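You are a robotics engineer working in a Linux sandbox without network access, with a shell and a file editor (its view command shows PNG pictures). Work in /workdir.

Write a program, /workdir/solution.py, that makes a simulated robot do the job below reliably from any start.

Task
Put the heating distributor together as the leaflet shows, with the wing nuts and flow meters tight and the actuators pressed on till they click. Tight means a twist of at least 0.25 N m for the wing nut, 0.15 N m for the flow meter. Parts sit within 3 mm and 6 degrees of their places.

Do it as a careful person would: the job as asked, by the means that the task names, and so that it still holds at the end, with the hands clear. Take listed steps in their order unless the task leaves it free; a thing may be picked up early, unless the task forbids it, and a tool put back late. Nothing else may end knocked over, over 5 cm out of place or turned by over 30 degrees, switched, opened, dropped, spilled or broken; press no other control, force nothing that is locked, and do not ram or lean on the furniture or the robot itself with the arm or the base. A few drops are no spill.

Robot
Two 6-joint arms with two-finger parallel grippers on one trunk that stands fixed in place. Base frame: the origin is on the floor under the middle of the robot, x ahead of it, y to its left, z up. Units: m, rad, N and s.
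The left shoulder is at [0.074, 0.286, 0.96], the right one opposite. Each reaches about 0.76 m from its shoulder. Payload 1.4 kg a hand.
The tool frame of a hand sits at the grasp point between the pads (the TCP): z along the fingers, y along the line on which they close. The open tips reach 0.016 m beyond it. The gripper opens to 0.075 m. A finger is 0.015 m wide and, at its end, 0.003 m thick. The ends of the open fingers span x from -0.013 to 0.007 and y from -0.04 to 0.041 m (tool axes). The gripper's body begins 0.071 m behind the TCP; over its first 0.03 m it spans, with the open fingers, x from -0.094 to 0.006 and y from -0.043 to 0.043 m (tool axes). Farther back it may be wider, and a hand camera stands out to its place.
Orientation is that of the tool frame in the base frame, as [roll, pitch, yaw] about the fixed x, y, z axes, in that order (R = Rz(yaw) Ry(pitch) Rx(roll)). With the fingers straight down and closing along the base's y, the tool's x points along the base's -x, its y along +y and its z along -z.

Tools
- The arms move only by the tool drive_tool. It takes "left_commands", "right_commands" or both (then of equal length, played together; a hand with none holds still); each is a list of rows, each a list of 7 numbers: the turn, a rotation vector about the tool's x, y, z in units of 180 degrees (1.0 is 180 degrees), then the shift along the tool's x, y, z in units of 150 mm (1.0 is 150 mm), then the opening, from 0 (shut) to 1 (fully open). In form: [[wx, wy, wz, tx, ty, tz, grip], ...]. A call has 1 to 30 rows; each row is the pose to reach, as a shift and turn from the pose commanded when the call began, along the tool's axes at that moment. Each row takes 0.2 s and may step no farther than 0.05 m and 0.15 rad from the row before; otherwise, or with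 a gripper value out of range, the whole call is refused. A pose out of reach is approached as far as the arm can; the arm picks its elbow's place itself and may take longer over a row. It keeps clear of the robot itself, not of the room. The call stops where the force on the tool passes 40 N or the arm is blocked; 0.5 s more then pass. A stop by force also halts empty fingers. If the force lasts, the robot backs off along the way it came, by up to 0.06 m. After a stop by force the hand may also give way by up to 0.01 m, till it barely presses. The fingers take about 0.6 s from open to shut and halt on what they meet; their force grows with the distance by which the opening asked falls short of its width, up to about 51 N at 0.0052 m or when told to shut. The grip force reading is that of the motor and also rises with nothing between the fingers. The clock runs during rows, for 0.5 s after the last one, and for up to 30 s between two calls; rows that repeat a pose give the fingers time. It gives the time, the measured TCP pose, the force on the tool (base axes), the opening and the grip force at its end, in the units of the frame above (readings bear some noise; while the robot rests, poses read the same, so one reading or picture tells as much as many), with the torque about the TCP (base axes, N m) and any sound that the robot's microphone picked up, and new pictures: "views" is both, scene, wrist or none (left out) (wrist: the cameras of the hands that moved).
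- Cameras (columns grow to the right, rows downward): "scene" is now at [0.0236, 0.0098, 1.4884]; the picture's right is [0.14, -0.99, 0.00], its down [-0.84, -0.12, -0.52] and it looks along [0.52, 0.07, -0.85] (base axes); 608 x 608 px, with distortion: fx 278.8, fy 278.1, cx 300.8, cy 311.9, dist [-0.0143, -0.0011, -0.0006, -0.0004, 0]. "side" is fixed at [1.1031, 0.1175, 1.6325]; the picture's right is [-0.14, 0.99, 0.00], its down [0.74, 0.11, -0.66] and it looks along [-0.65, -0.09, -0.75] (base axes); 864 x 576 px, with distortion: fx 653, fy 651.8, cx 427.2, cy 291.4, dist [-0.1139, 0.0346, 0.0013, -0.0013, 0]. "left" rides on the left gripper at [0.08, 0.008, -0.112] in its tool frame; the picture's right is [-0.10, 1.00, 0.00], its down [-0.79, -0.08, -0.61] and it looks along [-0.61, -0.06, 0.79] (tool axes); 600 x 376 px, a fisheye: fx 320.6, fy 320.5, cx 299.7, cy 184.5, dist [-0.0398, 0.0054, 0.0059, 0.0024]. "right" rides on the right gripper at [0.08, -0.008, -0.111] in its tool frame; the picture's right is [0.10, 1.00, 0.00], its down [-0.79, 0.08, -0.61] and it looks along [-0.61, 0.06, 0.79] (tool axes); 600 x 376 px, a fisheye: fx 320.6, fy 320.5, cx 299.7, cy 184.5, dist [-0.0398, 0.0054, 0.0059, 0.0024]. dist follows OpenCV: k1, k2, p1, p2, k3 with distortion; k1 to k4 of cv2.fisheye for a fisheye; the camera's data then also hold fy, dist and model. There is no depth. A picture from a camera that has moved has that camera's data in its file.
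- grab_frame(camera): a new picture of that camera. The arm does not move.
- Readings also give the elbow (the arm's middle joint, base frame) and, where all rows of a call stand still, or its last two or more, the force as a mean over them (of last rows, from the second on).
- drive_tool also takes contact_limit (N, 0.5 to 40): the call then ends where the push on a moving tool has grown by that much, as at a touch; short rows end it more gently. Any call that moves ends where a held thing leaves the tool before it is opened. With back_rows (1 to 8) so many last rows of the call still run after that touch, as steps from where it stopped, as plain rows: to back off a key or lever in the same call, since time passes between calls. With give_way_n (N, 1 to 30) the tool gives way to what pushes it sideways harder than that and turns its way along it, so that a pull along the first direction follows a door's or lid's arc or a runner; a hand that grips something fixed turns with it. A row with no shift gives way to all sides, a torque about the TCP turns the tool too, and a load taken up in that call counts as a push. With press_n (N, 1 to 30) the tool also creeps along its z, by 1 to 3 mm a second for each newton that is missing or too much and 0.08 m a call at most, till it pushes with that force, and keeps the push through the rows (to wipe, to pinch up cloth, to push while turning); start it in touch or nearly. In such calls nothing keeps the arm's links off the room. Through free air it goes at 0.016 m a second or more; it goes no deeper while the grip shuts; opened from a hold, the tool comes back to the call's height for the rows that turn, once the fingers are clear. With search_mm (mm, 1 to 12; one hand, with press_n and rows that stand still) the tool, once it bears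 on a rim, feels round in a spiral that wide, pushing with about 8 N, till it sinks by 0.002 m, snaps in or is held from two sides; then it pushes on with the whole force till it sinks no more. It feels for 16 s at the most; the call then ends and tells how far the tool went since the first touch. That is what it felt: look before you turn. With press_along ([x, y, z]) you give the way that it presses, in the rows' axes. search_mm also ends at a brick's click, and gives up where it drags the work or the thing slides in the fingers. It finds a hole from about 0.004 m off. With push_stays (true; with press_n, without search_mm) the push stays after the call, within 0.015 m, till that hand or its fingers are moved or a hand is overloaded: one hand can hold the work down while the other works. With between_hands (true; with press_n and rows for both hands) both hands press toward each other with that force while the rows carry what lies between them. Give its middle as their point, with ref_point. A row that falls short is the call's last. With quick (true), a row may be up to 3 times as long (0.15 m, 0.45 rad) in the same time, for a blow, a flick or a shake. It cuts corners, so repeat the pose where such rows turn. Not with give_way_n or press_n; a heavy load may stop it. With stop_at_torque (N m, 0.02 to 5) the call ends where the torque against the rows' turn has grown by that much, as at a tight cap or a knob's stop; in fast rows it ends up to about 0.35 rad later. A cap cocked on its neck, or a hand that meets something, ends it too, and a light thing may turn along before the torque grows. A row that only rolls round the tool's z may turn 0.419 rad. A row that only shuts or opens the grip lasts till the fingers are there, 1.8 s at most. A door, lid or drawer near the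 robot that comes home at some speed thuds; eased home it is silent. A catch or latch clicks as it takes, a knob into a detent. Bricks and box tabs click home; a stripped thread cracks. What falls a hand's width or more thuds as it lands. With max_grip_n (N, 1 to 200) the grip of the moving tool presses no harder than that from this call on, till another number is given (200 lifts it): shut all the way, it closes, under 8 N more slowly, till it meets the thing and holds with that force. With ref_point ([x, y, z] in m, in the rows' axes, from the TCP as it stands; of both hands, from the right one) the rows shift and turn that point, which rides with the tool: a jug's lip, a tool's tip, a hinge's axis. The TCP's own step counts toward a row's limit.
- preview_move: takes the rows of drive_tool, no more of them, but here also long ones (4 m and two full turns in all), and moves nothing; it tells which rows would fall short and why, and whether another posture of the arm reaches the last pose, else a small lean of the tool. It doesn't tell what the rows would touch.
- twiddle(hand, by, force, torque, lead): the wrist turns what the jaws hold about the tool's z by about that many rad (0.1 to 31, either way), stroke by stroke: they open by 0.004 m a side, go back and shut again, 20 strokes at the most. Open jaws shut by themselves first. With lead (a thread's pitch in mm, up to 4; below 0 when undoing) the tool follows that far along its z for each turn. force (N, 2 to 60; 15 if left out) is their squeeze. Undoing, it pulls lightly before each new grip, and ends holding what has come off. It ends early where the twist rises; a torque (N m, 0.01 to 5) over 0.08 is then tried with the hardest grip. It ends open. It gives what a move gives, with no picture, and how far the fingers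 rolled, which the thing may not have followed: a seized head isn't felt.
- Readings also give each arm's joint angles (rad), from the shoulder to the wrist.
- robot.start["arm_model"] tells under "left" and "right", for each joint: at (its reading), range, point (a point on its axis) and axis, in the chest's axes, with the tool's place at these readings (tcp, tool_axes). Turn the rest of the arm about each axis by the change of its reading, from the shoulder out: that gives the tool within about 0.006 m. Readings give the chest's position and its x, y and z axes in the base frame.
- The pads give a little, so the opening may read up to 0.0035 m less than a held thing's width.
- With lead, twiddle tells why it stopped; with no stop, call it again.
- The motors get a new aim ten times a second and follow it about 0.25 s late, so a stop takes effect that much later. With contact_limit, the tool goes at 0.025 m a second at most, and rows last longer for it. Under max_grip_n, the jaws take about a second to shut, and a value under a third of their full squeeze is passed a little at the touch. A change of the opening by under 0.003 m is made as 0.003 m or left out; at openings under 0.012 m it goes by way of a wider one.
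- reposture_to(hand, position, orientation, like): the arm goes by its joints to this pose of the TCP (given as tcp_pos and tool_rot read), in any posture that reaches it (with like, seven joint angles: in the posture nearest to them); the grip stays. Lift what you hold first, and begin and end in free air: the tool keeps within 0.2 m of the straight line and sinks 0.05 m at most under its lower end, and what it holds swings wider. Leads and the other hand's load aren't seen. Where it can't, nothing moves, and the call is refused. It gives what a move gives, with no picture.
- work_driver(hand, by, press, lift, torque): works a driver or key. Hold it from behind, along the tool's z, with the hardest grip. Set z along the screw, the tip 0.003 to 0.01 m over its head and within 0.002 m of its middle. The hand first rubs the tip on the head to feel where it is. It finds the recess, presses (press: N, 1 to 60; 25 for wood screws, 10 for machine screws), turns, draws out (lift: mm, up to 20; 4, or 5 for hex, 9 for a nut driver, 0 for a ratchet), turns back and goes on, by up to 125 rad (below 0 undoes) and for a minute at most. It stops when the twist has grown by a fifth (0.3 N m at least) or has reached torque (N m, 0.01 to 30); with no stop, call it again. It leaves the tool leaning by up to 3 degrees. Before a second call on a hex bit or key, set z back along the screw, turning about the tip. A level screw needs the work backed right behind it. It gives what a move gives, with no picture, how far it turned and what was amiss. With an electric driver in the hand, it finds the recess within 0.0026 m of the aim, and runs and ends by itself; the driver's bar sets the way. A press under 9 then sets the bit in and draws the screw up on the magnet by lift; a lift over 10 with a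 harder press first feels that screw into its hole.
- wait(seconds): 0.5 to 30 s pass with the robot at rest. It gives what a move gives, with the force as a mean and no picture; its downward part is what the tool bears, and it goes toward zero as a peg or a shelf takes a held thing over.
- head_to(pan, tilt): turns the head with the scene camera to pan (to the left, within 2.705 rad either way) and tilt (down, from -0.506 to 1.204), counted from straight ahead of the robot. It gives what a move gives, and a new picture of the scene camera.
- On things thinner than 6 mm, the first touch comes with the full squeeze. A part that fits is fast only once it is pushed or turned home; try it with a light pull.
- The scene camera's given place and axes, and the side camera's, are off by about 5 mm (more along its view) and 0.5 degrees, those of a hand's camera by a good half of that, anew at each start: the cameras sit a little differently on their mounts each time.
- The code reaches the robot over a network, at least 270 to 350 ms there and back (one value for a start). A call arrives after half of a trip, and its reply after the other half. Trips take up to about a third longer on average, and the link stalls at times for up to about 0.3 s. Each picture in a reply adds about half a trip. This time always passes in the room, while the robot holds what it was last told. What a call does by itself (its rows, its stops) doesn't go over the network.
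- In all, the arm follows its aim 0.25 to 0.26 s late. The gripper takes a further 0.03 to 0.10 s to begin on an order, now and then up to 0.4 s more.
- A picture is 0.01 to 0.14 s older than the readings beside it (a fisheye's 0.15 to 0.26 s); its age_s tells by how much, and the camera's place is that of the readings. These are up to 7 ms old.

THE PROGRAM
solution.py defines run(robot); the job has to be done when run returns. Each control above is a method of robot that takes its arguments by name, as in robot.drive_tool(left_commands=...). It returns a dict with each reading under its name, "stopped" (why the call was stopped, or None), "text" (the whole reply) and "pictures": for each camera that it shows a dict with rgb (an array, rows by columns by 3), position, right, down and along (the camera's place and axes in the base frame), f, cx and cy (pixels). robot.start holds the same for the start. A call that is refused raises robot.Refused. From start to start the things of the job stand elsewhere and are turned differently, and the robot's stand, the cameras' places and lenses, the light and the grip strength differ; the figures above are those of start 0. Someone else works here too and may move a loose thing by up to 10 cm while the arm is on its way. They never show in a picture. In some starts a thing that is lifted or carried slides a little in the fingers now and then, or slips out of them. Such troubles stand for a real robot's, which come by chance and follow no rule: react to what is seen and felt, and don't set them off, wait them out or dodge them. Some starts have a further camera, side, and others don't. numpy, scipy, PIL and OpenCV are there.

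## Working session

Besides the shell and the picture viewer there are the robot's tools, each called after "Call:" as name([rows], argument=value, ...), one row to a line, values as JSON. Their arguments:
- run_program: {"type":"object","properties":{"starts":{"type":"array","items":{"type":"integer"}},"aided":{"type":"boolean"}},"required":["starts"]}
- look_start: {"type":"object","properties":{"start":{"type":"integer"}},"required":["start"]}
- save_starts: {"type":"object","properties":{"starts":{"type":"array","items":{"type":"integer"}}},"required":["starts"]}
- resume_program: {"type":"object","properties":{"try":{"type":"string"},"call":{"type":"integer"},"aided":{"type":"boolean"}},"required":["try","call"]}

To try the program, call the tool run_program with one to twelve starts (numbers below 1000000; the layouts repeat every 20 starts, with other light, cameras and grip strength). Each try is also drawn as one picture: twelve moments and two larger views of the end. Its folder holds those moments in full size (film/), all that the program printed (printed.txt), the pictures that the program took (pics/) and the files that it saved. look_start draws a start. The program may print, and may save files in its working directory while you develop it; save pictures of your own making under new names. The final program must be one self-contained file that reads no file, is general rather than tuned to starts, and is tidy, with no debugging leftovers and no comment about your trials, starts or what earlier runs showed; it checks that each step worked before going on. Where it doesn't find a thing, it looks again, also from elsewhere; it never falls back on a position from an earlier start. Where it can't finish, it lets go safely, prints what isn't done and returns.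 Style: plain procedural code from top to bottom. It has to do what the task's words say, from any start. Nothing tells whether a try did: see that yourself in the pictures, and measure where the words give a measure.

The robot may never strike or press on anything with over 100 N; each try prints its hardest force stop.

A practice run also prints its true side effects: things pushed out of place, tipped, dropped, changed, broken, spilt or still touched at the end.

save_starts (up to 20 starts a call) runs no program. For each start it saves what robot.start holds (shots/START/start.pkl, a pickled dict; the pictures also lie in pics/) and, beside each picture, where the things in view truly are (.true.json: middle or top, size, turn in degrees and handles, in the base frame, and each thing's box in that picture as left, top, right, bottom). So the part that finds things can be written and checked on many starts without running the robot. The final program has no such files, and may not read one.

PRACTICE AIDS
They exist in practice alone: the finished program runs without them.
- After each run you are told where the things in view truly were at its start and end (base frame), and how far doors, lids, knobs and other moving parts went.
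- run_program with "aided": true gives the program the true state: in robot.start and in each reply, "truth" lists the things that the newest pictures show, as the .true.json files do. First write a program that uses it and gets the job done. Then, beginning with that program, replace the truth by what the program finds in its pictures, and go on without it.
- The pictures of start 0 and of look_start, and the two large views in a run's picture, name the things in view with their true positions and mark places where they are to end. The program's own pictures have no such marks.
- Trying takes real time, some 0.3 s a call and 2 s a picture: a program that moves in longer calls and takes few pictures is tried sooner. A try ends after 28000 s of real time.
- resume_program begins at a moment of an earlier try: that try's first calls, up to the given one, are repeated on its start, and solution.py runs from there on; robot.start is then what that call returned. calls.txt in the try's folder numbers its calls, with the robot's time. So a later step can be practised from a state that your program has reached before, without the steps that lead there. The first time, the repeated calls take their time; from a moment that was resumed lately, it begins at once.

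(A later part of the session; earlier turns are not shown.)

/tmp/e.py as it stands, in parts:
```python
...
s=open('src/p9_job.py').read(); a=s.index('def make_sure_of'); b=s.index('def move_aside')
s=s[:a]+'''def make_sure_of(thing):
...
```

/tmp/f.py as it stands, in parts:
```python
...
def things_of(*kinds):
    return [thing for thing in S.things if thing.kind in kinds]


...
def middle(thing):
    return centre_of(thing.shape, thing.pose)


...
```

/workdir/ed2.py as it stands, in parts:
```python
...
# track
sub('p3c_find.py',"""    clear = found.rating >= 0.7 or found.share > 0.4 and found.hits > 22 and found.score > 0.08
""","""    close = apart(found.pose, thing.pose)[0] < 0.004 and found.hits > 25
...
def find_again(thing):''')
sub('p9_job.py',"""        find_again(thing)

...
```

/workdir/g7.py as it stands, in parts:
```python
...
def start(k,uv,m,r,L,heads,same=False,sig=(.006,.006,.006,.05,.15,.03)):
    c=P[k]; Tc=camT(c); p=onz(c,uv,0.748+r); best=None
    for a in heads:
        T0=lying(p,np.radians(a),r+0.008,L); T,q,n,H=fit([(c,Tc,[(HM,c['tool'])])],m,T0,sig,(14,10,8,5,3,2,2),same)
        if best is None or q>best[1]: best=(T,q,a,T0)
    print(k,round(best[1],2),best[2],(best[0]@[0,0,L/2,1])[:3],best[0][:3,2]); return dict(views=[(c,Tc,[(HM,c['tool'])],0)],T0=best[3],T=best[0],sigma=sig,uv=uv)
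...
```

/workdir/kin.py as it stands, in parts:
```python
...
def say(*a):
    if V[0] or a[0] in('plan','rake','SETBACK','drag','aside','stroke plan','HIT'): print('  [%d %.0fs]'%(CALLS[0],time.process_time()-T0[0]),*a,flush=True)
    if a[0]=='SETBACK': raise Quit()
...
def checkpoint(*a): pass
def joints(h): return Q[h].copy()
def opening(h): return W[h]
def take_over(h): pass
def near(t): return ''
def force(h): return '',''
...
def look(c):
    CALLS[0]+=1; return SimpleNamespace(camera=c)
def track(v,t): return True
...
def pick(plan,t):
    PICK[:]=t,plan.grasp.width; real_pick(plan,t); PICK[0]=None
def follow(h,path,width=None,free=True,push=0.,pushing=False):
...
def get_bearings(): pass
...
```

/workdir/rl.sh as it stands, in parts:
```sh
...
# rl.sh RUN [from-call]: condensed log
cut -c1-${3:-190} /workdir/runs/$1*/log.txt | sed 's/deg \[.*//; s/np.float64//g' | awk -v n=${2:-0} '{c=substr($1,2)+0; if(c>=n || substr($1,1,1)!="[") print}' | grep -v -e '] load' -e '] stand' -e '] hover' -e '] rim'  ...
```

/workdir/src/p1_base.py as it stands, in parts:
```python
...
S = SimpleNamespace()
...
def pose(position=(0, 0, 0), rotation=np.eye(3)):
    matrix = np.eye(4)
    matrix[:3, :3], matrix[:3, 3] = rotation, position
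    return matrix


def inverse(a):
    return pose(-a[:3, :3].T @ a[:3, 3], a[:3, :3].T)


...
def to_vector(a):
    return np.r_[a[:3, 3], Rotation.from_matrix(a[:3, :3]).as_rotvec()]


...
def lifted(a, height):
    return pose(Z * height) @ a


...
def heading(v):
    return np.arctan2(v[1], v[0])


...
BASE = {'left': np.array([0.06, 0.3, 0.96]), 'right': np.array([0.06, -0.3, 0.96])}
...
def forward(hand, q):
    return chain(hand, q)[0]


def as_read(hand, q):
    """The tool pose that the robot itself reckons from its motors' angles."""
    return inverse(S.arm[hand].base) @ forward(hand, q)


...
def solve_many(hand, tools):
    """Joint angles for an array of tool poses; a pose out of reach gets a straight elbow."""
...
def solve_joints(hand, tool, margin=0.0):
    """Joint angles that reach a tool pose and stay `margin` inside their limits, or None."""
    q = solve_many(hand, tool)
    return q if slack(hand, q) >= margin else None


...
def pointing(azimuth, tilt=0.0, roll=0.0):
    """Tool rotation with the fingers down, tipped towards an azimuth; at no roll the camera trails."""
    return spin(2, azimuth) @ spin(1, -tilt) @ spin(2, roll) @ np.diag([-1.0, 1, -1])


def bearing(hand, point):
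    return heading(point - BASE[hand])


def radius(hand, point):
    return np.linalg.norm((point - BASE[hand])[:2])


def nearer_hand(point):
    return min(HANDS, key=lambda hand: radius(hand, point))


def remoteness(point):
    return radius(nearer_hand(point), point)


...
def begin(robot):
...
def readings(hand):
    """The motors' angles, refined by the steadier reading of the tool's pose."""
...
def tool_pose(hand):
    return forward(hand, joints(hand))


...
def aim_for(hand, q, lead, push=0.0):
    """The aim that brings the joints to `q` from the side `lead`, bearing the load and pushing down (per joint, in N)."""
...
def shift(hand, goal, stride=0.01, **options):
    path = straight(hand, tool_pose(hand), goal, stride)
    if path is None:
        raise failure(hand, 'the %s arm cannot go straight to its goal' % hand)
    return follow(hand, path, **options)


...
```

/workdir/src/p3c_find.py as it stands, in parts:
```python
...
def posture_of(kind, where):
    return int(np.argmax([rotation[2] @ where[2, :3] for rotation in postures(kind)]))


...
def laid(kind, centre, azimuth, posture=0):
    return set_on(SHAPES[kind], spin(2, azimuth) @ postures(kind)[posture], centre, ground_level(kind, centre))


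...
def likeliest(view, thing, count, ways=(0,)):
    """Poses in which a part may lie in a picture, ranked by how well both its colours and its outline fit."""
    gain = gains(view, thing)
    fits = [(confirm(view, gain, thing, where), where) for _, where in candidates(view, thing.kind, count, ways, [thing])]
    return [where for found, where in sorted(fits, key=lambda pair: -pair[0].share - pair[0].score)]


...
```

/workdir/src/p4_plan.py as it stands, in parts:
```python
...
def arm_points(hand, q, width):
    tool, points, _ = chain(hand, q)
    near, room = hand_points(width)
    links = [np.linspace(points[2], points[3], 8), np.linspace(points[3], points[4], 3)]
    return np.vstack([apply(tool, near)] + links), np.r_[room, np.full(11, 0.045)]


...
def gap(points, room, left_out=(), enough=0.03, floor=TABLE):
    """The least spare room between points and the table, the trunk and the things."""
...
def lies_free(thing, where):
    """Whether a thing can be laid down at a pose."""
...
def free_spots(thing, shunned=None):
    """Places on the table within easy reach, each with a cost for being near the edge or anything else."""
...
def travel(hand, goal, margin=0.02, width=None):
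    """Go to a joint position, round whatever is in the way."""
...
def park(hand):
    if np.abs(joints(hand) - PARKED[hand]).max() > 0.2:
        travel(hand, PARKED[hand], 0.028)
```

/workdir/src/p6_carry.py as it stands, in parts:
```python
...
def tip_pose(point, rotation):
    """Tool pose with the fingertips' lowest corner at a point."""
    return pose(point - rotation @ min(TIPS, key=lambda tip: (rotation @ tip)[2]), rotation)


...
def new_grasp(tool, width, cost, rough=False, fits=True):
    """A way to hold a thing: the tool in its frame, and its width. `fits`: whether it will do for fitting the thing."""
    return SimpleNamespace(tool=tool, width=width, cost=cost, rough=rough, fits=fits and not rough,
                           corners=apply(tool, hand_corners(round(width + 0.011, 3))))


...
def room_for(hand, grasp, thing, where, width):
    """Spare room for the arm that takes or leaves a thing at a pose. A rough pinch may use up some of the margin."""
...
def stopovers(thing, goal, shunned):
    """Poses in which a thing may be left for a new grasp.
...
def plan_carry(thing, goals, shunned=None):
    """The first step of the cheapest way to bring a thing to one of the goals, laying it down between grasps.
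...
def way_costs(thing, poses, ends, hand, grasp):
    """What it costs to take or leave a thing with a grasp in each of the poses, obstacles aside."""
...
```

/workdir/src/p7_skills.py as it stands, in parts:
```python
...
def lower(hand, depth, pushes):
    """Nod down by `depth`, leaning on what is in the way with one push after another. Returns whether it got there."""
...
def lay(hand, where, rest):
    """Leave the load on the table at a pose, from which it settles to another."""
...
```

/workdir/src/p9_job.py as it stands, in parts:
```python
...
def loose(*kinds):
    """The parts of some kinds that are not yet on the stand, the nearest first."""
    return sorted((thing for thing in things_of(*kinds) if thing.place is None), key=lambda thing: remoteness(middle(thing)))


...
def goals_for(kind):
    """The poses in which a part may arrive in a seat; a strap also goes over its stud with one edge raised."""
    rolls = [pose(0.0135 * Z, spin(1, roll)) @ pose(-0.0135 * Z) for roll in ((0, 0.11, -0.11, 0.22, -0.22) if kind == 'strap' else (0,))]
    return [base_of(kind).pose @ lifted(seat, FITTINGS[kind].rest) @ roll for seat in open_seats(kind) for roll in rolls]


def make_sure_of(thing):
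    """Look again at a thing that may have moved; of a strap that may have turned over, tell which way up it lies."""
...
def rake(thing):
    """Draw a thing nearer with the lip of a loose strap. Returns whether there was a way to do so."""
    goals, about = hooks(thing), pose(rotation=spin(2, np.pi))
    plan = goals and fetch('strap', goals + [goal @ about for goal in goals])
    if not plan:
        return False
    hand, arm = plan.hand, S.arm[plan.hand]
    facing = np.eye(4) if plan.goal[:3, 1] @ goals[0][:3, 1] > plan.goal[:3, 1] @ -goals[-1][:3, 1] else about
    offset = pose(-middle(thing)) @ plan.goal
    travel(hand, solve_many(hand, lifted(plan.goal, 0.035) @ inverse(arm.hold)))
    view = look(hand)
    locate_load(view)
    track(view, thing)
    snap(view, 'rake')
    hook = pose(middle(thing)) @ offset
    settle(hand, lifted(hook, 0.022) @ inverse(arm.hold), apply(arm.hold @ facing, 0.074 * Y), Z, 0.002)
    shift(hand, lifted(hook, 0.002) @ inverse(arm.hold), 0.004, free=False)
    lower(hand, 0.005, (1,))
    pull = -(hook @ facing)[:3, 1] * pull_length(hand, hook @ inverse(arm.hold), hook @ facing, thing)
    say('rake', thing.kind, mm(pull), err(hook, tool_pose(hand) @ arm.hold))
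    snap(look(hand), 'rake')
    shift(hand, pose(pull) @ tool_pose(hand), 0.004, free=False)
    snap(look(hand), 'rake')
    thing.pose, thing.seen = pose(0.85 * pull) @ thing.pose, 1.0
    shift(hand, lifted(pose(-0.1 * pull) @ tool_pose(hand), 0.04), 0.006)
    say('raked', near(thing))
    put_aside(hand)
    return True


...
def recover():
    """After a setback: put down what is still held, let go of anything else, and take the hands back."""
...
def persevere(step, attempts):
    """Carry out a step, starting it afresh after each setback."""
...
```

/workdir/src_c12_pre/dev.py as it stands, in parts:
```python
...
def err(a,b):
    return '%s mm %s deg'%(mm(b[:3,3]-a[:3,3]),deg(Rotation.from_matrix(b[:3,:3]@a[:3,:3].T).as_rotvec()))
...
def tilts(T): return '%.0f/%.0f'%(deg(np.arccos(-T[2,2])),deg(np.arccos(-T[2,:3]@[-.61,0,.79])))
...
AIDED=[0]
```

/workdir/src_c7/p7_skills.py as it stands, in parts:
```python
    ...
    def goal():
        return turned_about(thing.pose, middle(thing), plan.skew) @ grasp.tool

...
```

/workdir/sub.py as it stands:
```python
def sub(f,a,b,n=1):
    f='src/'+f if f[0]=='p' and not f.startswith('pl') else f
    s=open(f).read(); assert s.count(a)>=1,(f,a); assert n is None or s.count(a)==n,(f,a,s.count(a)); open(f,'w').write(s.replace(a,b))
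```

```bash
cd /workdir && python3 - <<'EOF'
exec(open('sub.py').read())
sub('p9_job.py','''    facing = np.eye(4) if plan.goal[:3, 1] @ goals[0][:3, 1] > plan.goal[:3, 1] @ -goals[-1][:3, 1] else about
''','''    facing = about if plan.goal[:3, 1] @ (middle(thing) - BASE[hand]) < 0 else np.eye(4)
''')
sub('p3c_find.py','return [where for found, where in sorted(fits','return [where for _, where in sorted(fits')
sub('kin.py',"return SimpleNamespace(camera=c)","return SimpleNamespace(camera=c,pose=pose((0,0,2)))")
EOF
cat > exp_abc.py <<'EOF'
def press_test():
    th=things_of('nut')[0]
    for want,mode in((38,'aims'),(38,'press'),(38,'quick')):
        best=None
        for spot,c in free_spots(th):
            h=nearer_hand(spot); tool=tip_pose(spot,pointing(bearing(h,spot),np.radians(want)))
            q=solve_joints(h,tool,.15)
            if q is not None and gap(*arm_points(h,q,0),floor=0)>.015 and (best is None or radius(h,spot)>best[0]): best=radius(h,spot),h,tool
        if not best: return say('PT no spot')
        r,h,tool=best; travel(h,solve_many(h,lifted(tool,.03)),width=0); shift(h,lifted(tool,.003),.005); lower(h,.008,(2,))
        q=joints(h); T=forward(h,q); say('PT',mode,h,'r %.2f'%r,tilts(T))
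        def rep(p): say('PT',mode,p,'lag',(S.arm[h].aim-readings(h)).round(2),err(T,tool_pose(h)),force(h)[0],S.reply['stopped'])
        if mode=='aims':
            for push in(4,8,12,15,18,21,24,27,30,33,36):
                ok=follow(h,[q]*4,free=False,push=push,pushing=push>4); rep(push)
                if not ok: break
        elif mode=='quick':
            for push in(20,28,36):
                follow(h,[q]*3,free=False,push=3)
                a=aim_for(h,q,np.zeros(6),push); b=aim_for(h,q,np.zeros(6),3); start=inverse(forward(h,S.arm[h].aim))
                rows=[np.r_[to_vector(start@forward(h,x))[[3,4,5,0,1,2]],0]/[np.pi,np.pi,np.pi,.15,.15,.15,.075] for x in((a+b)/2,a,a,a)]
                try: S.reply=S.robot.drive_tool(**{h+'_commands':np.array(rows).tolist()},quick=True); S.arm[h].aim=a; rep(push)
                except S.robot.Refused as e: say('PT refused',e)
                if S.reply['stopped']: take_over(h)
        else:
            for n in(12,20,26,30,30):
                S.reply=S.robot.drive_tool(**{h+'_commands':[[0]*7]*30},press_n=n,press_along=(-as_read(h,readings(h))[2,:3]).tolist(),push_stays=True); rep(n)
                say('PT text',' / '.join(l for l in S.reply['text'].split('\n') if not l.startswith(('left','right','chest','head','time','truth')))[:300])
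            take_over(h)
        follow(h,[q]*3,free=False); shift(h,lifted(tool_pose(h),.04))
def nut_test():
    for th in loose('nut'):
        for k in range(6):
            try:
                make_sure_of(th); po=posture_of('nut',th.pose)
                if po==1: break
                plan=plan_carry(th,goals_for('nut'))
                if not plan: say('NT no plan'); break
                say('plan','nut',plan.hand,plan.steps,'rough'*plan.grasp.rough,round(plan.grasp.width,3),'NT posture',po,tilts(th.pose@plan.grasp.tool),near(th))
                back=laid('nut',middle(th),heading(th.pose[:3,2]),0); pick(plan,th); say('NT held',opening(plan.hand),near(th))
                if k<5 and remoteness(middle(th))<.6 and not plan.grasp.rough and po!=2: lay(plan.hand,back,back)
                elif k<5 and po==2 and not plan.grasp.rough:
                    g=new_grasp(inverse(S.arm[plan.hand].hold),.041,0); st=[s for s in stopovers(th,middle(th),None) if posture_of('nut',s[0])==2]
                    P=[laid('nut',s[0][:3,3],heading(s[0][:3,2]),0) for s in st]; c=way_costs(th,np.array(P),slice(0,0),plan.hand,g)+[s[1] for s in st]
                    j=next((j for j in np.argsort(c)[:100] if np.isfinite(c[j]) and lies_free(th,P[j]) and room_for(plan.hand,g,th,P[j],.052)>0),None)
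                    lay(plan.hand,*((plan.goal,plan.rest) if j is None else (P[j],P[j])))
                else: lay(plan.hand,plan.goal,plan.rest)
            except Setback as e: say('SETBACK',e); recover()
def main(robot):
    AIDED[0]=1
    begin(robot); get_bearings(); checkpoint('cal')
    for step in(rake_in,clear_the_way,press_test,nut_test):
        try: persevere(step,3)
        except Setback as e: say('GAVE UP',e)
    recover(); park('left'); park('right')
EOF
python3 build.py exp_abc.py; cp -r src src_c12a
```

```text
(no output)
```

Call:
run_program(starts=[307,308,316,319,310,311], aided=true)

```text
start 307: the program ran to its end; ended at 962 s after 379 calls; force stops 2, the hardest at 46 N; side effects: none; picture: runs/047_start307/film.png
truly, at the start (base frame, m): distributor stand middle [0.617, 0.106, 0.793], turned -79.0 degrees; red flow bar middle [0.49, 0.389, 0.788], turned 3.0 degrees; blue return bar middle [0.485, 0.477, 0.788], turned 3.0 degrees; clamp strap middle [0.556, 0.287, 0.747], turned 92.0 degrees; clamp strap middle [0.414, -0.037, 0.747], turned 12.0 degrees; wing nut middle [0.797, -0.209, 0.748], turned 119.0 degrees; wing nut middle [0.431, -0.312, 0.748], turned -150.0 degrees; flow meter middle [0.617, -0.105, 0.753], turned 97.0 degrees; valve actuator middle [0.674, -0.346, 0.76], turned -77.0 degrees; flow meter middle [0.512, -0.124, 0.753], turned -130.0 degrees; valve actuator middle [0.703, -0.117, 0.76], turned 72.0 degrees; flow meter middle [0.418, 0.063, 0.753], turned 117.0 degrees; valve actuator middle [0.44, -0.228, 0.76], turned -48.0 degrees; meter holder middle [0.594, -0.187, 0.751], turned -72.0 degrees; thumb screw middle [0.45, -0.445, 0.762], turned -90.0 degrees; thumb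 screw middle [0.45, -0.487, 0.762], turned -90.0 degrees
truly, at the end (base frame, m): distributor stand middle [0.617, 0.106, 0.793], turned -79.0 degrees; red flow bar middle [0.49, 0.389, 0.788], turned 3.0 degrees; blue return bar middle [0.485, 0.477, 0.788], turned 3.0 degrees; clamp strap middle [0.425, 0.263, 0.747], turned 1.0 degrees; clamp strap middle [0.518, -0.336, 0.747], turned -60.0 degrees; wing nut middle [0.707, -0.253, 0.748], turned 99.0 degrees; wing nut middle [0.389, -0.026, 0.751], turned 63.0 degrees; flow meter middle [0.466, -0.025, 0.753], turned -31.0 degrees; valve actuator middle [0.674, -0.346, 0.76], turned -77.0 degrees; flow meter middle [0.46, -0.138, 0.753], turned -180.0 degrees; valve actuator middle [0.517, -0.257, 0.76], turned 121.0 degrees; flow meter middle [0.418, 0.063, 0.753], turned 117.0 degrees; valve actuator middle [0.44, -0.228, 0.76], turned -48.0 degrees; meter holder middle [0.594, -0.187, 0.751], turned -72.0 degrees; thumb screw middle [0.45, -0.445, 0.762], turned -90.0 degrees
evere
    return step()
  File "solution.py", line 2536, in nut_test
    back=laid('nut',middle(th),heading(th.pose[:3,2]),0); pick(plan,th); say('NT held',opening(plan.hand),near(th))
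                                                          ~~~~^^^^^^^^^
  File "solution.py", line 1738, in pick
    approach(hand, thing, plan.turn @ grasp.tool, plan.width, [(0.018, 0.002), (0, 0.001)] + [(0, 0.0006)] * by_tips)
                                                                                             ~~~~~~~~~~~~~~^~~~~~~~~
TypeError: can't multiply sequence by non-int of type 'numpy.bool'

start 308: the program ran to its end; ended at 16 s after 6 calls; force stops 0; side effects: none; picture: runs/047_start308/film.png
truly, at the start (base frame, m): distributor stand middle [0.572, -0.01, 0.793], turned -95.0 degrees; red flow bar middle [0.57, 0.285, 0.788], turned 14.0 degrees; blue return bar middle [0.549, 0.37, 0.788], turned 14.0 degrees; clamp strap middle [0.541, 0.173, 0.747], turned -86.0 degrees; clamp strap middle [0.43, -0.085, 0.747], turned 0.0 degrees; wing nut middle [0.394, -0.352, 0.748], turned 126.0 degrees; wing nut middle [0.367, -0.006, 0.748], turned 122.0 degrees; flow meter middle [0.562, -0.401, 0.753], turned -119.0 degrees; valve actuator middle [0.665, -0.236, 0.76], turned -104.0 degrees; flow meter middle [0.383, -0.131, 0.753], turned -126.0 degrees; valve actuator middle [0.797, -0.354, 0.76], turned 70.0 degrees; flow meter middle [0.728, -0.141, 0.753], turned -43.0 degrees; valve actuator middle [0.449, -0.261, 0.76], turned -169.0 degrees; thumb screw middle [0.45, -0.545, 0.762], turned -90.0 degrees; thumb screw middle [0.45, -0.587, 0.762], turned -90.0 degrees; thumb screw middle [0.45, -0.629, 0.762], turned -90.0 degrees
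truly, at the end (base frame, m): distributor stand middle [0.572, -0.01, 0.793], turned -95.0 degrees; red flow bar middle [0.57, 0.285, 0.788], turned 14.0 degrees; blue return bar middle [0.549, 0.37, 0.788], turned 14.0 degrees; clamp strap middle [0.541, 0.173, 0.747], turned -86.0 degrees; clamp strap middle [0.43, -0.085, 0.747], turned 0.0 degrees; wing nut middle [0.394, -0.352, 0.748], turned 126.0 degrees; wing nut middle [0.367, -0.006, 0.748], turned 122.0 degrees; flow meter middle [0.562, -0.401, 0.753], turned -119.0 degrees; valve actuator middle [0.665, -0.236, 0.76], turned -104.0 degrees; flow meter middle [0.383, -0.131, 0.753], turned -126.0 degrees; valve actuator middle [0.797, -0.354, 0.76], turned 70.0 degrees; flow meter middle [0.728, -0.141, 0.753], turned -43.0 degrees; valve actuator middle [0.449, -0.261, 0.76], turned -169.0 degrees; thumb screw middle [0.45, -0.545, 0.762], turned -90.0 degrees; thumb screw middle [0.45, -0.587, 0.762], turned -90.0 degrees; thumb screw middle [0.45, -0.629, 0.762], turned -90.0 degrees
Traceback (most recent call last):
  File "solution.py", line 2477, in run
    main(robot)
    ~~~~^^^^^^^
  File "solution.py", line 2547, in main
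    begin(robot); get_bearings(); checkpoint('cal')
                  ~~~~~~~~~~~~^^
  File "solution.py", line 1356, in get_bearings
    survey(view)
    ~~~~~~^^^^^^
  File "solution.py", line 932, in survey
    thing = add_thing(kind, candidates(view, kind, 3)[0][1])
                            ~~~~~~~~~~~~~~~~~~~~~~~~~^^^
IndexError: list index out of range

start 316: the program ran to its end; ended at 916 s after 378 calls; force stops 1, the hardest at 40 N; side effects: none; picture: runs/047_start316/film.png
truly, at the start (base frame, m): distributor stand middle [0.64, 0.13, 0.793], turned 84.0 degrees; red flow bar middle [0.526, 0.398, 0.788], turned -17.0 degrees; blue return bar middle [0.552, 0.482, 0.788], turned -17.0 degrees; clamp strap middle [0.401, 0.18, 0.747], turned 1.0 degrees; clamp strap middle [0.455, 0.037, 0.747], turned 3.0 degrees; wing nut middle [0.434, -0.194, 0.748], turned -4.0 degrees; wing nut middle [0.761, -0.217, 0.748], turned -93.0 degrees; flow meter middle [0.493, -0.326, 0.753], turned 137.0 degrees; valve actuator middle [0.433, -0.121, 0.76], turned 30.0 degrees; flow meter middle [0.51, 0.081, 0.753], turned 138.0 degrees; valve actuator middle [0.619, -0.206, 0.76], turned -84.0 degrees; flow meter middle [0.402, -0.265, 0.753], turned 161.0 degrees; valve actuator middle [0.437, -0.349, 0.76], turned -178.0 degrees; meter holder middle [0.545, -0.18, 0.751], turned -90.0 degrees; thumb screw middle [0.45, -0.445, 0.762], turned -90.0 degrees; thumb screw middle [0.45, -0.487, 0.762], turned -90.0 degrees
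truly, at the end (base frame, m): distributor stand middle [0.64, 0.13, 0.793], turned 84.0 degrees; red flow bar middle [0.526, 0.398, 0.788], turned -17.0 degrees; blue return bar middle [0.552, 0.482, 0.788], turned -17.0 degrees; clamp strap middle [0.603, -0.333, 0.747], turned -120.0 degrees; clamp strap middle [0.47, -0.02, 0.747], turned 3.0 degrees; wing nut middle [0.465, -0.215, 0.747], turned -148.0 degrees; wing nut middle [0.403, -0.02, 0.751], turned 59.0 degrees; flow meter middle [0.493, -0.326, 0.753], turned 137.0 degrees; valve actuator middle [0.433, -0.121, 0.76], turned 30.0 degrees; flow meter middle [0.458, 0.181, 0.753], turned -30.0 degrees; valve actuator middle [0.598, -0.208, 0.76], turned -175.0 degrees; flow meter middle [0.402, -0.265, 0.753], turned 161.0 degrees; valve actuator middle [0.437, -0.349, 0.76], turned -178.0 degrees; thumb screw middle [0.45, -0.529, 0.762], turned -90.0 degrees; thumb screw middle [0.45, -0.571, 0.762], turned -90.0 degrees; thumb screw middle [0.45, -0.487, 0.762], turned -90.0 degrees

start 319: the program ran to its end; ended at 1171 s after 504 calls; force stops 0; side effects: none; picture: runs/047_start319/film.png
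truly, at the start (base frame, m): distributor stand middle [0.59, 0.11, 0.793], turned -90.0 degrees; red flow bar middle [0.557, 0.362, 0.788], turned 0.0 degrees; blue return bar middle [0.525, 0.486, 0.782], turned 160.0 degrees; clamp strap middle [0.443, 0.194, 0.747], turned 17.0 degrees; clamp strap middle [0.395, -0.012, 0.747], turned 6.0 degrees; wing nut middle [0.394, -0.131, 0.748], turned 179.0 degrees; wing nut middle [0.433, -0.264, 0.748], turned 108.0 degrees; flow meter middle [0.686, -0.113, 0.753], turned 7.0 degrees; valve actuator middle [0.758, -0.243, 0.76], turned 119.0 degrees; flow meter middle [0.457, -0.102, 0.753], turned 110.0 degrees; valve actuator middle [0.416, -0.193, 0.76], turned -151.0 degrees; flow meter middle [0.725, 0.049, 0.753], turned -121.0 degrees; valve actuator middle [0.539, -0.36, 0.76], turned -8.0 degrees; meter holder middle [0.545, -0.18, 0.751], turned -90.0 degrees; thumb screw middle [0.45, -0.445, 0.762], turned -90.0 degrees; thumb screw middle [0.45, -0.487, 0.762], turned -90.0 degrees
truly, at the end (base frame, m): distributor stand middle [0.59, 0.11, 0.793], turned -90.0 degrees; red flow bar middle [0.557, 0.362, 0.788], turned 0.0 degrees; blue return bar middle [0.525, 0.486, 0.782], turned 160.0 degrees; clamp strap middle [0.423, -0.343, 0.747], turned -61.0 degrees; clamp strap middle [0.395, -0.012, 0.747], turned 6.0 degrees; wing nut middle [0.427, 0.22, 0.747], turned -125.0 degrees; wing nut middle [0.397, -0.142, 0.747], turned -152.0 degrees; flow meter middle [0.431, 0.136, 0.753], turned -90.0 degrees; valve actuator middle [0.681, -0.248, 0.76], turned -177.0 degrees; flow meter middle [0.457, -0.102, 0.753], turned 110.0 degrees; valve actuator middle [0.416, -0.193, 0.76], turned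 -151.0 degrees; flow meter middle [0.737, 0.065, 0.753], turned 122.0 degrees; valve actuator middle [0.539, -0.36, 0.76], turned -8.0 degrees; thumb screw middle [0.45, -0.529, 0.762], turned -90.0 degrees; thumb screw middle [0.45, -0.571, 0.762], turned -90.0 degrees; thumb screw middle [0.45, -0.487, 0.762], turned -90.0 degrees

start 310: the program ran to its end; ended at 568 s after 236 calls; force stops 0; side effects: none; picture: runs/047_start310/film.png
truly, at the start (base frame, m): distributor stand middle [0.493, 0.242, 0.793], turned -89.0 degrees; red flow bar middle [0.419, 0.445, 0.788], turned 0.0 degrees; blue return bar middle [0.474, 0.616, 0.778], turned -2.0 degrees; clamp strap middle [0.32, 0.276, 0.747], turned -12.0 degrees; clamp strap middle [0.343, 0.082, 0.747], turned 179.0 degrees; wing nut middle [0.712, -0.099, 0.748], turned -152.0 degrees; wing nut middle [0.346, -0.205, 0.748], turned -72.0 degrees; flow meter middle [0.362, 0.276, 0.753], turned -34.0 degrees; valve actuator middle [0.631, 0.148, 0.76], turned -92.0 degrees; flow meter middle [0.612, -0.048, 0.753], turned 61.0 degrees; valve actuator middle [0.578, 0.026, 0.76], turned -89.0 degrees; flow meter middle [0.342, -0.035, 0.753], turned -168.0 degrees; valve actuator middle [0.54, -0.192, 0.76], turned 41.0 degrees; meter holder middle [0.445, -0.08, 0.751], turned -90.0 degrees; thumb screw middle [0.35, -0.345, 0.762], turned -90.0 degrees; thumb screw middle [0.35, -0.387, 0.762], turned -90.0 degrees
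truly, at the end (base frame, m): distributor stand middle [0.493, 0.242, 0.793], turned -89.0 degrees; red flow bar middle [0.419, 0.445, 0.788], turned 0.0 degrees; blue return bar middle [0.474, 0.616, 0.778], turned -2.0 degrees; clamp strap middle [0.32, 0.276, 0.747], turned -12.0 degrees; clamp strap middle [0.343, 0.082, 0.747], turned 179.0 degrees; wing nut middle [0.712, -0.099, 0.748], turned -152.0 degrees; wing nut middle [0.329, -0.143, 0.751], turned 178.0 degrees; flow meter middle [0.362, 0.276, 0.753], turned -34.0 degrees; valve actuator middle [0.52, -0.057, 0.76], turned -30.0 degrees; flow meter middle [0.612, -0.048, 0.753], turned 61.0 degrees; valve actuator middle [0.578, 0.026, 0.76], turned -89.0 degrees; flow meter middle [0.342, -0.035, 0.753], turned -168.0 degrees; valve actuator middle [0.54, -0.192, 0.76], turned 41.0 degrees; meter holder middle [0.445, -0.08, 0.751], turned -90.0 degrees; thumb screw middle [0.351, -0.343, 0.762], turned -92.0 degrees; thumb screw middle [0.351, -0.385, 0.762], turned -90.0 degrees
evere
    return step()
  File "solution.py", line 2536, in nut_test
    back=laid('nut',middle(th),heading(th.pose[:3,2]),0); pick(plan,th); say('NT held',opening(plan.hand),near(th))
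                                                          ~~~~^^^^^^^^^
  File "solution.py", line 1738, in pick
    approach(hand, thing, plan.turn @ grasp.tool, plan.width, [(0.018, 0.002), (0, 0.001)] + [(0, 0.0006)] * by_tips)
                                                                                             ~~~~~~~~~~~~~~^~~~~~~~~
TypeError: can't multiply sequence by non-int of type 'numpy.bool'

start 311: the program ran to its end; ended at 391 s after 148 calls; force stops 0; side effects: none; picture: runs/047_start311/film.png
truly, at the start (base frame, m): distributor stand middle [0.591, 0.165, 0.793], turned 98.0 degrees; red flow bar middle [0.523, 0.441, 0.788], turned 0.0 degrees; blue return bar middle [0.523, 0.529, 0.788], turned 0.0 degrees; clamp strap middle [0.408, 0.267, 0.747], turned 6.0 degrees; clamp strap middle [0.43, 0.065, 0.747], turned 0.0 degrees; wing nut middle [0.491, -0.06, 0.748], turned -88.0 degrees; wing nut middle [0.395, -0.008, 0.748], turned 88.0 degrees; flow meter middle [0.386, 0.146, 0.753], turned 165.0 degrees; valve actuator middle [0.663, -0.223, 0.76], turned 5.0 degrees; flow meter middle [0.39, -0.09, 0.753], turned -83.0 degrees; valve actuator middle [0.539, -0.278, 0.76], turned 104.0 degrees; flow meter middle [0.468, -0.036, 0.753], turned 3.0 degrees; valve actuator middle [0.447, -0.215, 0.76], turned -172.0 degrees; meter holder middle [0.545, -0.13, 0.751], turned -90.0 degrees; thumb screw middle [0.45, -0.395, 0.762], turned -90.0 degrees; thumb screw middle [0.45, -0.437, 0.762], turned -90.0 degrees
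truly, at the end (base frame, m): distributor stand middle [0.591, 0.165, 0.793], turned 98.0 degrees; red flow bar middle [0.523, 0.441, 0.788], turned 0.0 degrees; blue return bar middle [0.523, 0.529, 0.788], turned 0.0 degrees; clamp strap middle [0.408, 0.267, 0.747], turned 6.0 degrees; clamp strap middle [0.43, 0.065, 0.747], turned 0.0 degrees; wing nut middle [0.491, -0.06, 0.748], turned -88.0 degrees; wing nut middle [0.41, -0.006, 0.747], turned 97.0 degrees; flow meter middle [0.386, 0.146, 0.753], turned 165.0 degrees; valve actuator middle [0.663, -0.223, 0.76], turned 5.0 degrees; flow meter middle [0.39, -0.09, 0.753], turned -83.0 degrees; valve actuator middle [0.539, -0.278, 0.76], turned 104.0 degrees; flow meter middle [0.464, 0.041, 0.753], turned 0.0 degrees; valve actuator middle [0.447, -0.215, 0.76], turned -172.0 degrees; meter holder middle [0.545, -0.13, 0.751], turned -90.0 degrees; thumb screw middle [0.45, -0.395, 0.762], turned -90.0 degrees; thumb screw middle [0.45, -0.437, 0.762], turned -90.0 degrees
evere
    return step()
  File "solution.py", line 2536, in nut_test
    back=laid('nut',middle(th),heading(th.pose[:3,2]),0); pick(plan,th); say('NT held',opening(plan.hand),near(th))
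                                                          ~~~~^^^^^^^^^
  File "solution.py", line 1738, in pick
    approach(hand, thing, plan.turn @ grasp.tool, plan.width, [(0.018, 0.002), (0, 0.001)] + [(0, 0.0006)] * by_tips)
                                                                                             ~~~~~~~~~~~~~~^~~~~~~~~
TypeError: can't multiply sequence by non-int of type 'numpy.bool'
```

```bash
cd /workdir; for r in 316 311 310; do echo == $r; grep -e ' PT' -e '>>' runs/047_start$r/log.txt | sed 's/np.float64//g; s/; the commanded pose is now the measured one//' | cut -c1-215 | head -34; done
```

```text
== 316
[125 t367] PT aims left r 0.47 37/75
[126 t369] PT aims 4 lag [-0.    0.02  0.01  0.04 -0.   -0.  ] [-0.3  0.2 -0.2] mm [0.  0.1 0. ] deg [-1.6, 1.2, 4.9] None
[127 t371] PT aims 8 lag [ 0.    0.04  0.03  0.07 -0.    0.  ] [-0.6  0.3 -0.5] mm [0.1 0.2 0. ] deg [-0.72, 0.07, 7.83] None
[128 t372] PT aims 12 lag [0.   0.06 0.04 0.12 0.   0.  ] [-1.4  0.7 -1.5] mm [0.2 0.3 0. ] deg [-0.6, 0.3, 11.47] None
[129 t374] PT aims 15 lag [ 0.    0.06  0.04  0.14 -0.   -0.  ] [-2.6  1.1 -2. ] mm [ 0.3  0.7 -0. ] deg [-0.9, 0.57, 10.42] None
[130 t376] PT aims 18 lag [-0.    0.07  0.06  0.18 -0.    0.  ] [-3.6  1.3 -2.9] mm [ 0.2  0.8 -0.1] deg [2.41, -1.57, 12.95] None
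[131 t378] PT aims 21 lag [ 0.    0.09  0.05  0.21 -0.01  0.  ] [-3.9  1.5 -3.3] mm [0.2 0.8 0. ] deg [1.25, -0.92, 14.45] None
[132 t378]    >> drive_tool {} stopped in row 5 (left hand): the arm was blocked (hand on something outside) | stops so far: 1
[133 t381] PT aims 24 lag [-0.  0.  0. -0.  0. -0.] [-0.4 -0.1  0.2] mm [-0.1 -0.  -0.1] deg [-0.4, -1.2, 2.2] None
[138 t391] PT press left r 0.47 37/75
[139 t398] PT press 12 lag [ 0.    0.04 -0.    0.   -0.    0.  ] [ 0.1  0.3 -0.5] mm [-0. -0.  0.] deg [-7.1, 3.14, 14.57] None
[139 t398] PT text stops so far: 1
[140 t405] PT press 20 lag [ 0.    0.04 -0.    0.   -0.    0.  ] [ 0.1  0.2 -1.4] mm [-0. -0.  0.] deg [-11.89, 5.43, 22.06] None
[140 t405] PT text stops so far: 1
[141 t412] PT press 26 lag [ 0.    0.04 -0.    0.01 -0.    0.  ] [ 0.2  0.1 -2.2] mm [-0. -0.  0.] deg [-15.88, 7.16, 27.78] None
[141 t412] PT text stops so far: 1
[142 t418] PT press 30 lag [ 0.    0.03 -0.    0.   -0.    0.  ] [ 0.1 -0.1 -2.6] mm [ 0.1  0.1 -0. ] deg [-18.0, 8.17, 31.59] None
[142 t418] PT text stops so far: 1
[143 t425] PT press 30 lag [ 0.    0.03 -0.    0.   -0.    0.  ] [ 0.1 -0.1 -2.6] mm [ 0.1  0.1 -0. ] deg [-17.9, 8.07, 31.81] None
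[143 t425] PT text stops so far: 1
[149 t436] PT quick left r 0.47 37/75
[151 t438]    >> drive_tool {'quick': True} stopped in row 4 (left hand): the arm was blocked (hand on something outside) | stops so far: 2
[151 t440] PT quick 20 lag [ 0.    0.11  0.07  0.22  0.   -0.  ] [-0.6 -0.3 -0.4] mm [ 0.   0.1 -0.1] deg [2.07, -0.86, 14.42] stopped in row 4 (left hand): the arm was blocked (hand on something outside)
[154 t443]    >> drive_tool {'quick': True} stopped in row 4 (left hand): the arm was blocked (hand on something outside) | stops so far: 3
[154 t445] PT quick 28 lag [-0.    0.15  0.09  0.31 -0.   -0.  ] [-0.7  0.3 -0.7] mm [-0.2  0.  -0.2] deg [1.32, -1.8, 22.25] stopped in row 4 (left hand): the arm was blocked (hand on something outside)
[157 t448]    >> drive_tool {'quick': True} stopped in row 4 (left hand): the arm was blocked (hand on something outside) | stops so far: 4
[157 t450] PT quick 36 lag [0.   0.2  0.12 0.4  0.   0.  ] [-2.1  0.4 -1.6] mm [0.  0.2 0. ] deg [3.36, -0.93, 28.94] stopped in row 4 (left hand): the arm was blocked (hand on something outside)
[348 t843]    >> drive_tool {} stopped in row 3 (right hand): the force on the tool passed its limit at 40 N (the readings are from after the stop) | stops so far: 5, the hardest at 40 N
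== 311
[59 t186] PT aims left r 0.46 38/75
[60 t188] PT aims 4 lag [ 0.    0.02  0.01  0.04  0.   -0.  ] [-0.4 -0.  -0.3] mm [-0.   0.1  0. ] deg [-0.8, -0.3, 5.0] None
[61 t190] PT aims 8 lag [0.   0.04 0.03 0.08 0.   0.  ] [-0.9 -0.1 -0.5] mm [-0.   0.2  0. ] deg [1.01, 0.16, 7.09] None
[62 t192] PT aims 12 lag [0.   0.06 0.04 0.11 0.   0.  ] [-1.3 -0.2 -0.9] mm [-0.1  0.2  0.1] deg [0.72, 0.23, 11.03] None
[63 t194] PT aims 15 lag [-0.    0.08  0.03  0.14  0.    0.01] [-2.6 -0.3 -1.7] mm [-0.1  0.6  0.1] deg [-2.38, -0.05, 13.34] None
[64 t196] PT aims 18 lag [0.   0.1  0.04 0.17 0.   0.01] [-3.5 -0.3 -2.4] mm [-0.1  0.8  0.1] deg [-3.37, 0.15, 16.92] None
[65 t197] PT aims 21 lag [-0.    0.09  0.05  0.2   0.    0.01] [-3.8 -0.3 -2.6] mm [-0.1  0.9  0.1] deg [-1.73, -0.18, 16.64] None
[66 t199] PT aims 24 lag [-0.    0.11  0.07  0.22  0.    0.01] [-4.4 -0.4 -3.2] mm [-0.2  1.4  0.1] deg [-1.9, 0.03, 18.28] None
[67 t199]    >> drive_tool {} stopped in row 5 (left hand): the arm was blocked (hand on something outside) | stops so far: 1
[68 t203] PT aims 27 lag [-0.  0.  0.  0.  0.  0.] [-0.3 -0.1  0.4] mm [-0.  -0.2  0. ] deg [-2.0, -0.5, 1.5] None
[73 t213] PT press left r 0.46 38/76
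[74 t220] PT press 12 lag [ 0.    0.04 -0.   -0.    0.    0.  ] [ 0.2 -0.3 -0.5] mm [-0.1  0.  -0.1] deg [-9.2, -1.03, 14.47] None
[74 t220] PT text stops so far: 1
[75 t227] PT press 20 lag [ 0.    0.04 -0.    0.    0.    0.  ] [ 0.2 -0.1 -1.2] mm [-0.1  0.  -0.1] deg [-13.62, -1.36, 21.75] None
[75 t227] PT text stops so far: 1
[76 t234] PT press 26 lag [ 0.    0.04 -0.    0.    0.    0.  ] [ 0.2 -0.4 -1.7] mm [-0.1  0.  -0.1] deg [-17.4, -1.63, 27.68] None
[76 t234] PT text stops so far: 1
[77 t241] PT press 30 lag [0.   0.04 0.   0.   0.   0.  ] [ 0.4 -0.2 -2.1] mm [-0.1  0.1 -0.1] deg [-20.12, -1.89, 31.51] None
[77 t241] PT text stops so far: 1
[78 t248] PT press 30 lag [ 0.    0.04  0.    0.   -0.   -0.  ] [ 0.4 -0.2 -2.1] mm [-0.2  0.1 -0.1] deg [-20.48, -1.91, 31.84] None
[78 t248] PT text stops so far: 1
[84 t259] PT quick left r 0.46 38/75
[86 t262] PT quick 20 lag [0.   0.1  0.06 0.21 0.   0.  ] [-4.3 -1.6 -4. ] mm [-0.2  1.  -0.1] deg [-0.81, 0.5, 17.64] None
[88 t265]    >> drive_tool {'quick': True} stopped in row 4 (left hand): the arm was blocked (hand on something outside) | stops so far: 2
[88 t267] PT quick 28 lag [ 0.    0.15  0.1   0.29 -0.    0.  ] [-0.8 -0.5 -1.1] mm [-0.2  0.7 -0. ] deg [-1.04, -1.07, 22.63] stopped in row 4 (left hand): the arm was blocked (hand on something outside)
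[91 t270]    >> drive_tool {'quick': True} stopped in row 4 (left hand): the arm was blocked (hand on something outside) | stops so far: 3
[91 t272] PT quick 36 lag [ 0.    0.19  0.11  0.41 -0.   -0.  ] [-4.4 -2.6 -3.5] mm [-0.2  0.4 -0.3] deg [0.22, 1.18, 30.58] stopped in row 4 (left hand): the arm was blocked (hand on something outside)
== 310
[82 t242] PT aims right r 0.44 37/75
[83 t244] PT aims 4 lag [ 0.    0.02  0.02  0.04  0.   -0.  ] [-0. -0.  0.] mm [-0.   0.1 -0. ] deg [-0.6, -0.6, 6.2] None
[84 t246] PT aims 8 lag [-0.    0.04  0.03  0.07  0.   -0.  ] [-0.7 -0.1 -0.9] mm [-0.   0.2 -0. ] deg [-0.11, -0.16, 8.21] None
[85 t248] PT aims 12 lag [-0.    0.04  0.04  0.12 -0.   -0.  ] [-1.5 -0.3 -1.3] mm [-0.1  0.4  0. ] deg [1.56, 0.22, 7.75] None
[86 t249] PT aims 15 lag [-0.    0.05  0.05  0.14 -0.   -0.  ] [-2.1 -0.4 -2. ] mm [-0.1  0.5  0. ] deg [3.0, 0.36, 9.54] None
[87 t251] PT aims 18 lag [-0.    0.06  0.06  0.18  0.   -0.  ] [-3.3 -0.6 -3.4] mm [-0.2  0.7  0. ] deg [2.95, 0.7, 11.47] None
[88 t253] PT aims 21 lag [-0.    0.07  0.05  0.21  0.   -0.  ] [-4.1 -0.8 -4.3] mm [-0.2  0.8  0. ] deg [2.59, 0.14, 13.29] None
[89 t253]    >> drive_tool {} stopped in row 5 (right hand): the arm was blocked (hand on something outside) | stops so far: 1
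[90 t256] PT aims 24 lag [ 0.  0.  0. -0.  0. -0.] [-0.2 -0.1  0.4] mm [-0.  -0.1  0. ] deg [-2.5, 0.2, 2.5] None
[95 t266] PT press right r 0.44 37/75
[96 t273] PT press 12 lag [-0.    0.03 -0.    0.01 -0.   -0.  ] [ 0.1  0.2 -1. ] mm [-0.  -0.  -0.1] deg [-7.92, -1.16, 14.69] None
[96 t273] PT text stops so far: 1
[97 t280] PT press 20 lag [-0.    0.03 -0.    0.01 -0.   -0.  ] [ 0.1  0.  -2.2] mm [-0.   0.  -0.1] deg [-12.16, -2.01, 21.92] None
[97 t280] PT text stops so far: 1
[98 t286] PT press 26 lag [-0.    0.03 -0.    0.01 -0.   -0.  ] [ 0.2 -0.1 -2.9] mm [ 0.  -0.  -0.1] deg [-14.59, -2.56, 27.69] None
[98 t286] PT text stops so far: 1
[99 t293] PT press 30 lag [-0.    0.02 -0.    0.01 -0.   -0.  ] [ 0.2  0.  -3.4] mm [ 0.  -0.  -0.1] deg [-17.0, -2.96, 31.63] None
[99 t293] PT text stops so far: 1
[100 t300] PT press 30 lag [-0.    0.02 -0.    0.01 -0.   -0.  ] [ 0.1  0.2 -3.4] mm [ 0.  -0.  -0.1] deg [-17.25, -2.94, 31.76] None
[100 t300] PT text stops so far: 1
[106 t311] PT quick right r 0.44 37/75
[108 t315] PT quick 20 lag [-0.01  0.08  0.07  0.2   0.   -0.  ] [-3.8  1.2 -4.7] mm [-0.3  1.4  0.2] deg [0.25, -0.49, 14.49] None
[110 t317]    >> drive_tool {'quick': True} stopped in row 4 (right hand): the arm was blocked (hand on something outside) | stops so far: 2
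[110 t319] PT quick 28 lag [-0.    0.14  0.08  0.32  0.   -0.01] [-1.3 -0.1 -0.6] mm [ 0.2 -0.4 -0. ] deg [3.47, 0.68, 16.68] stopped in row 4 (right hand): the arm was blocked (hand on something outside)
[113 t322]    >> drive_tool {'quick': True} stopped in row 4 (right hand): the arm was blocked (hand on something outside) | stops so far: 3
[113 t324] PT quick 36 lag [-0.    0.17  0.11  0.39  0.01 -0.  ] [-2.4  0.  -1.1] mm [0.2 0.3 0.2] deg [7.6, 1.34, 21.72] stopped in row 4 (right hand): the arm was blocked (hand on something outside)
[157 t404]    >> drive_tool {} None | stops so far: 3
[212 t509]    >> drive_tool {} stopped in row 5 (right hand): the held thing left the tool | stops so far: 3
```

```bash
cd /workdir && ls runs/047_start308/pics; python3 -c "
import cv2,glob
f=sorted(glob.glob('runs/047_start308/pics/*scene.png'))[-1]; print(f); im=cv2.imread(f); cv2.imwrite('v/a.png',im)"
```

```text
000_left.json
000_left.png
000_right.json
000_right.png
000_scene.json
000_scene.png
000_side.json
000_side.png
007_scene.json
007_scene.png
008_scene.json
008_scene.png
runs/047_start308/pics/008_scene.png
```

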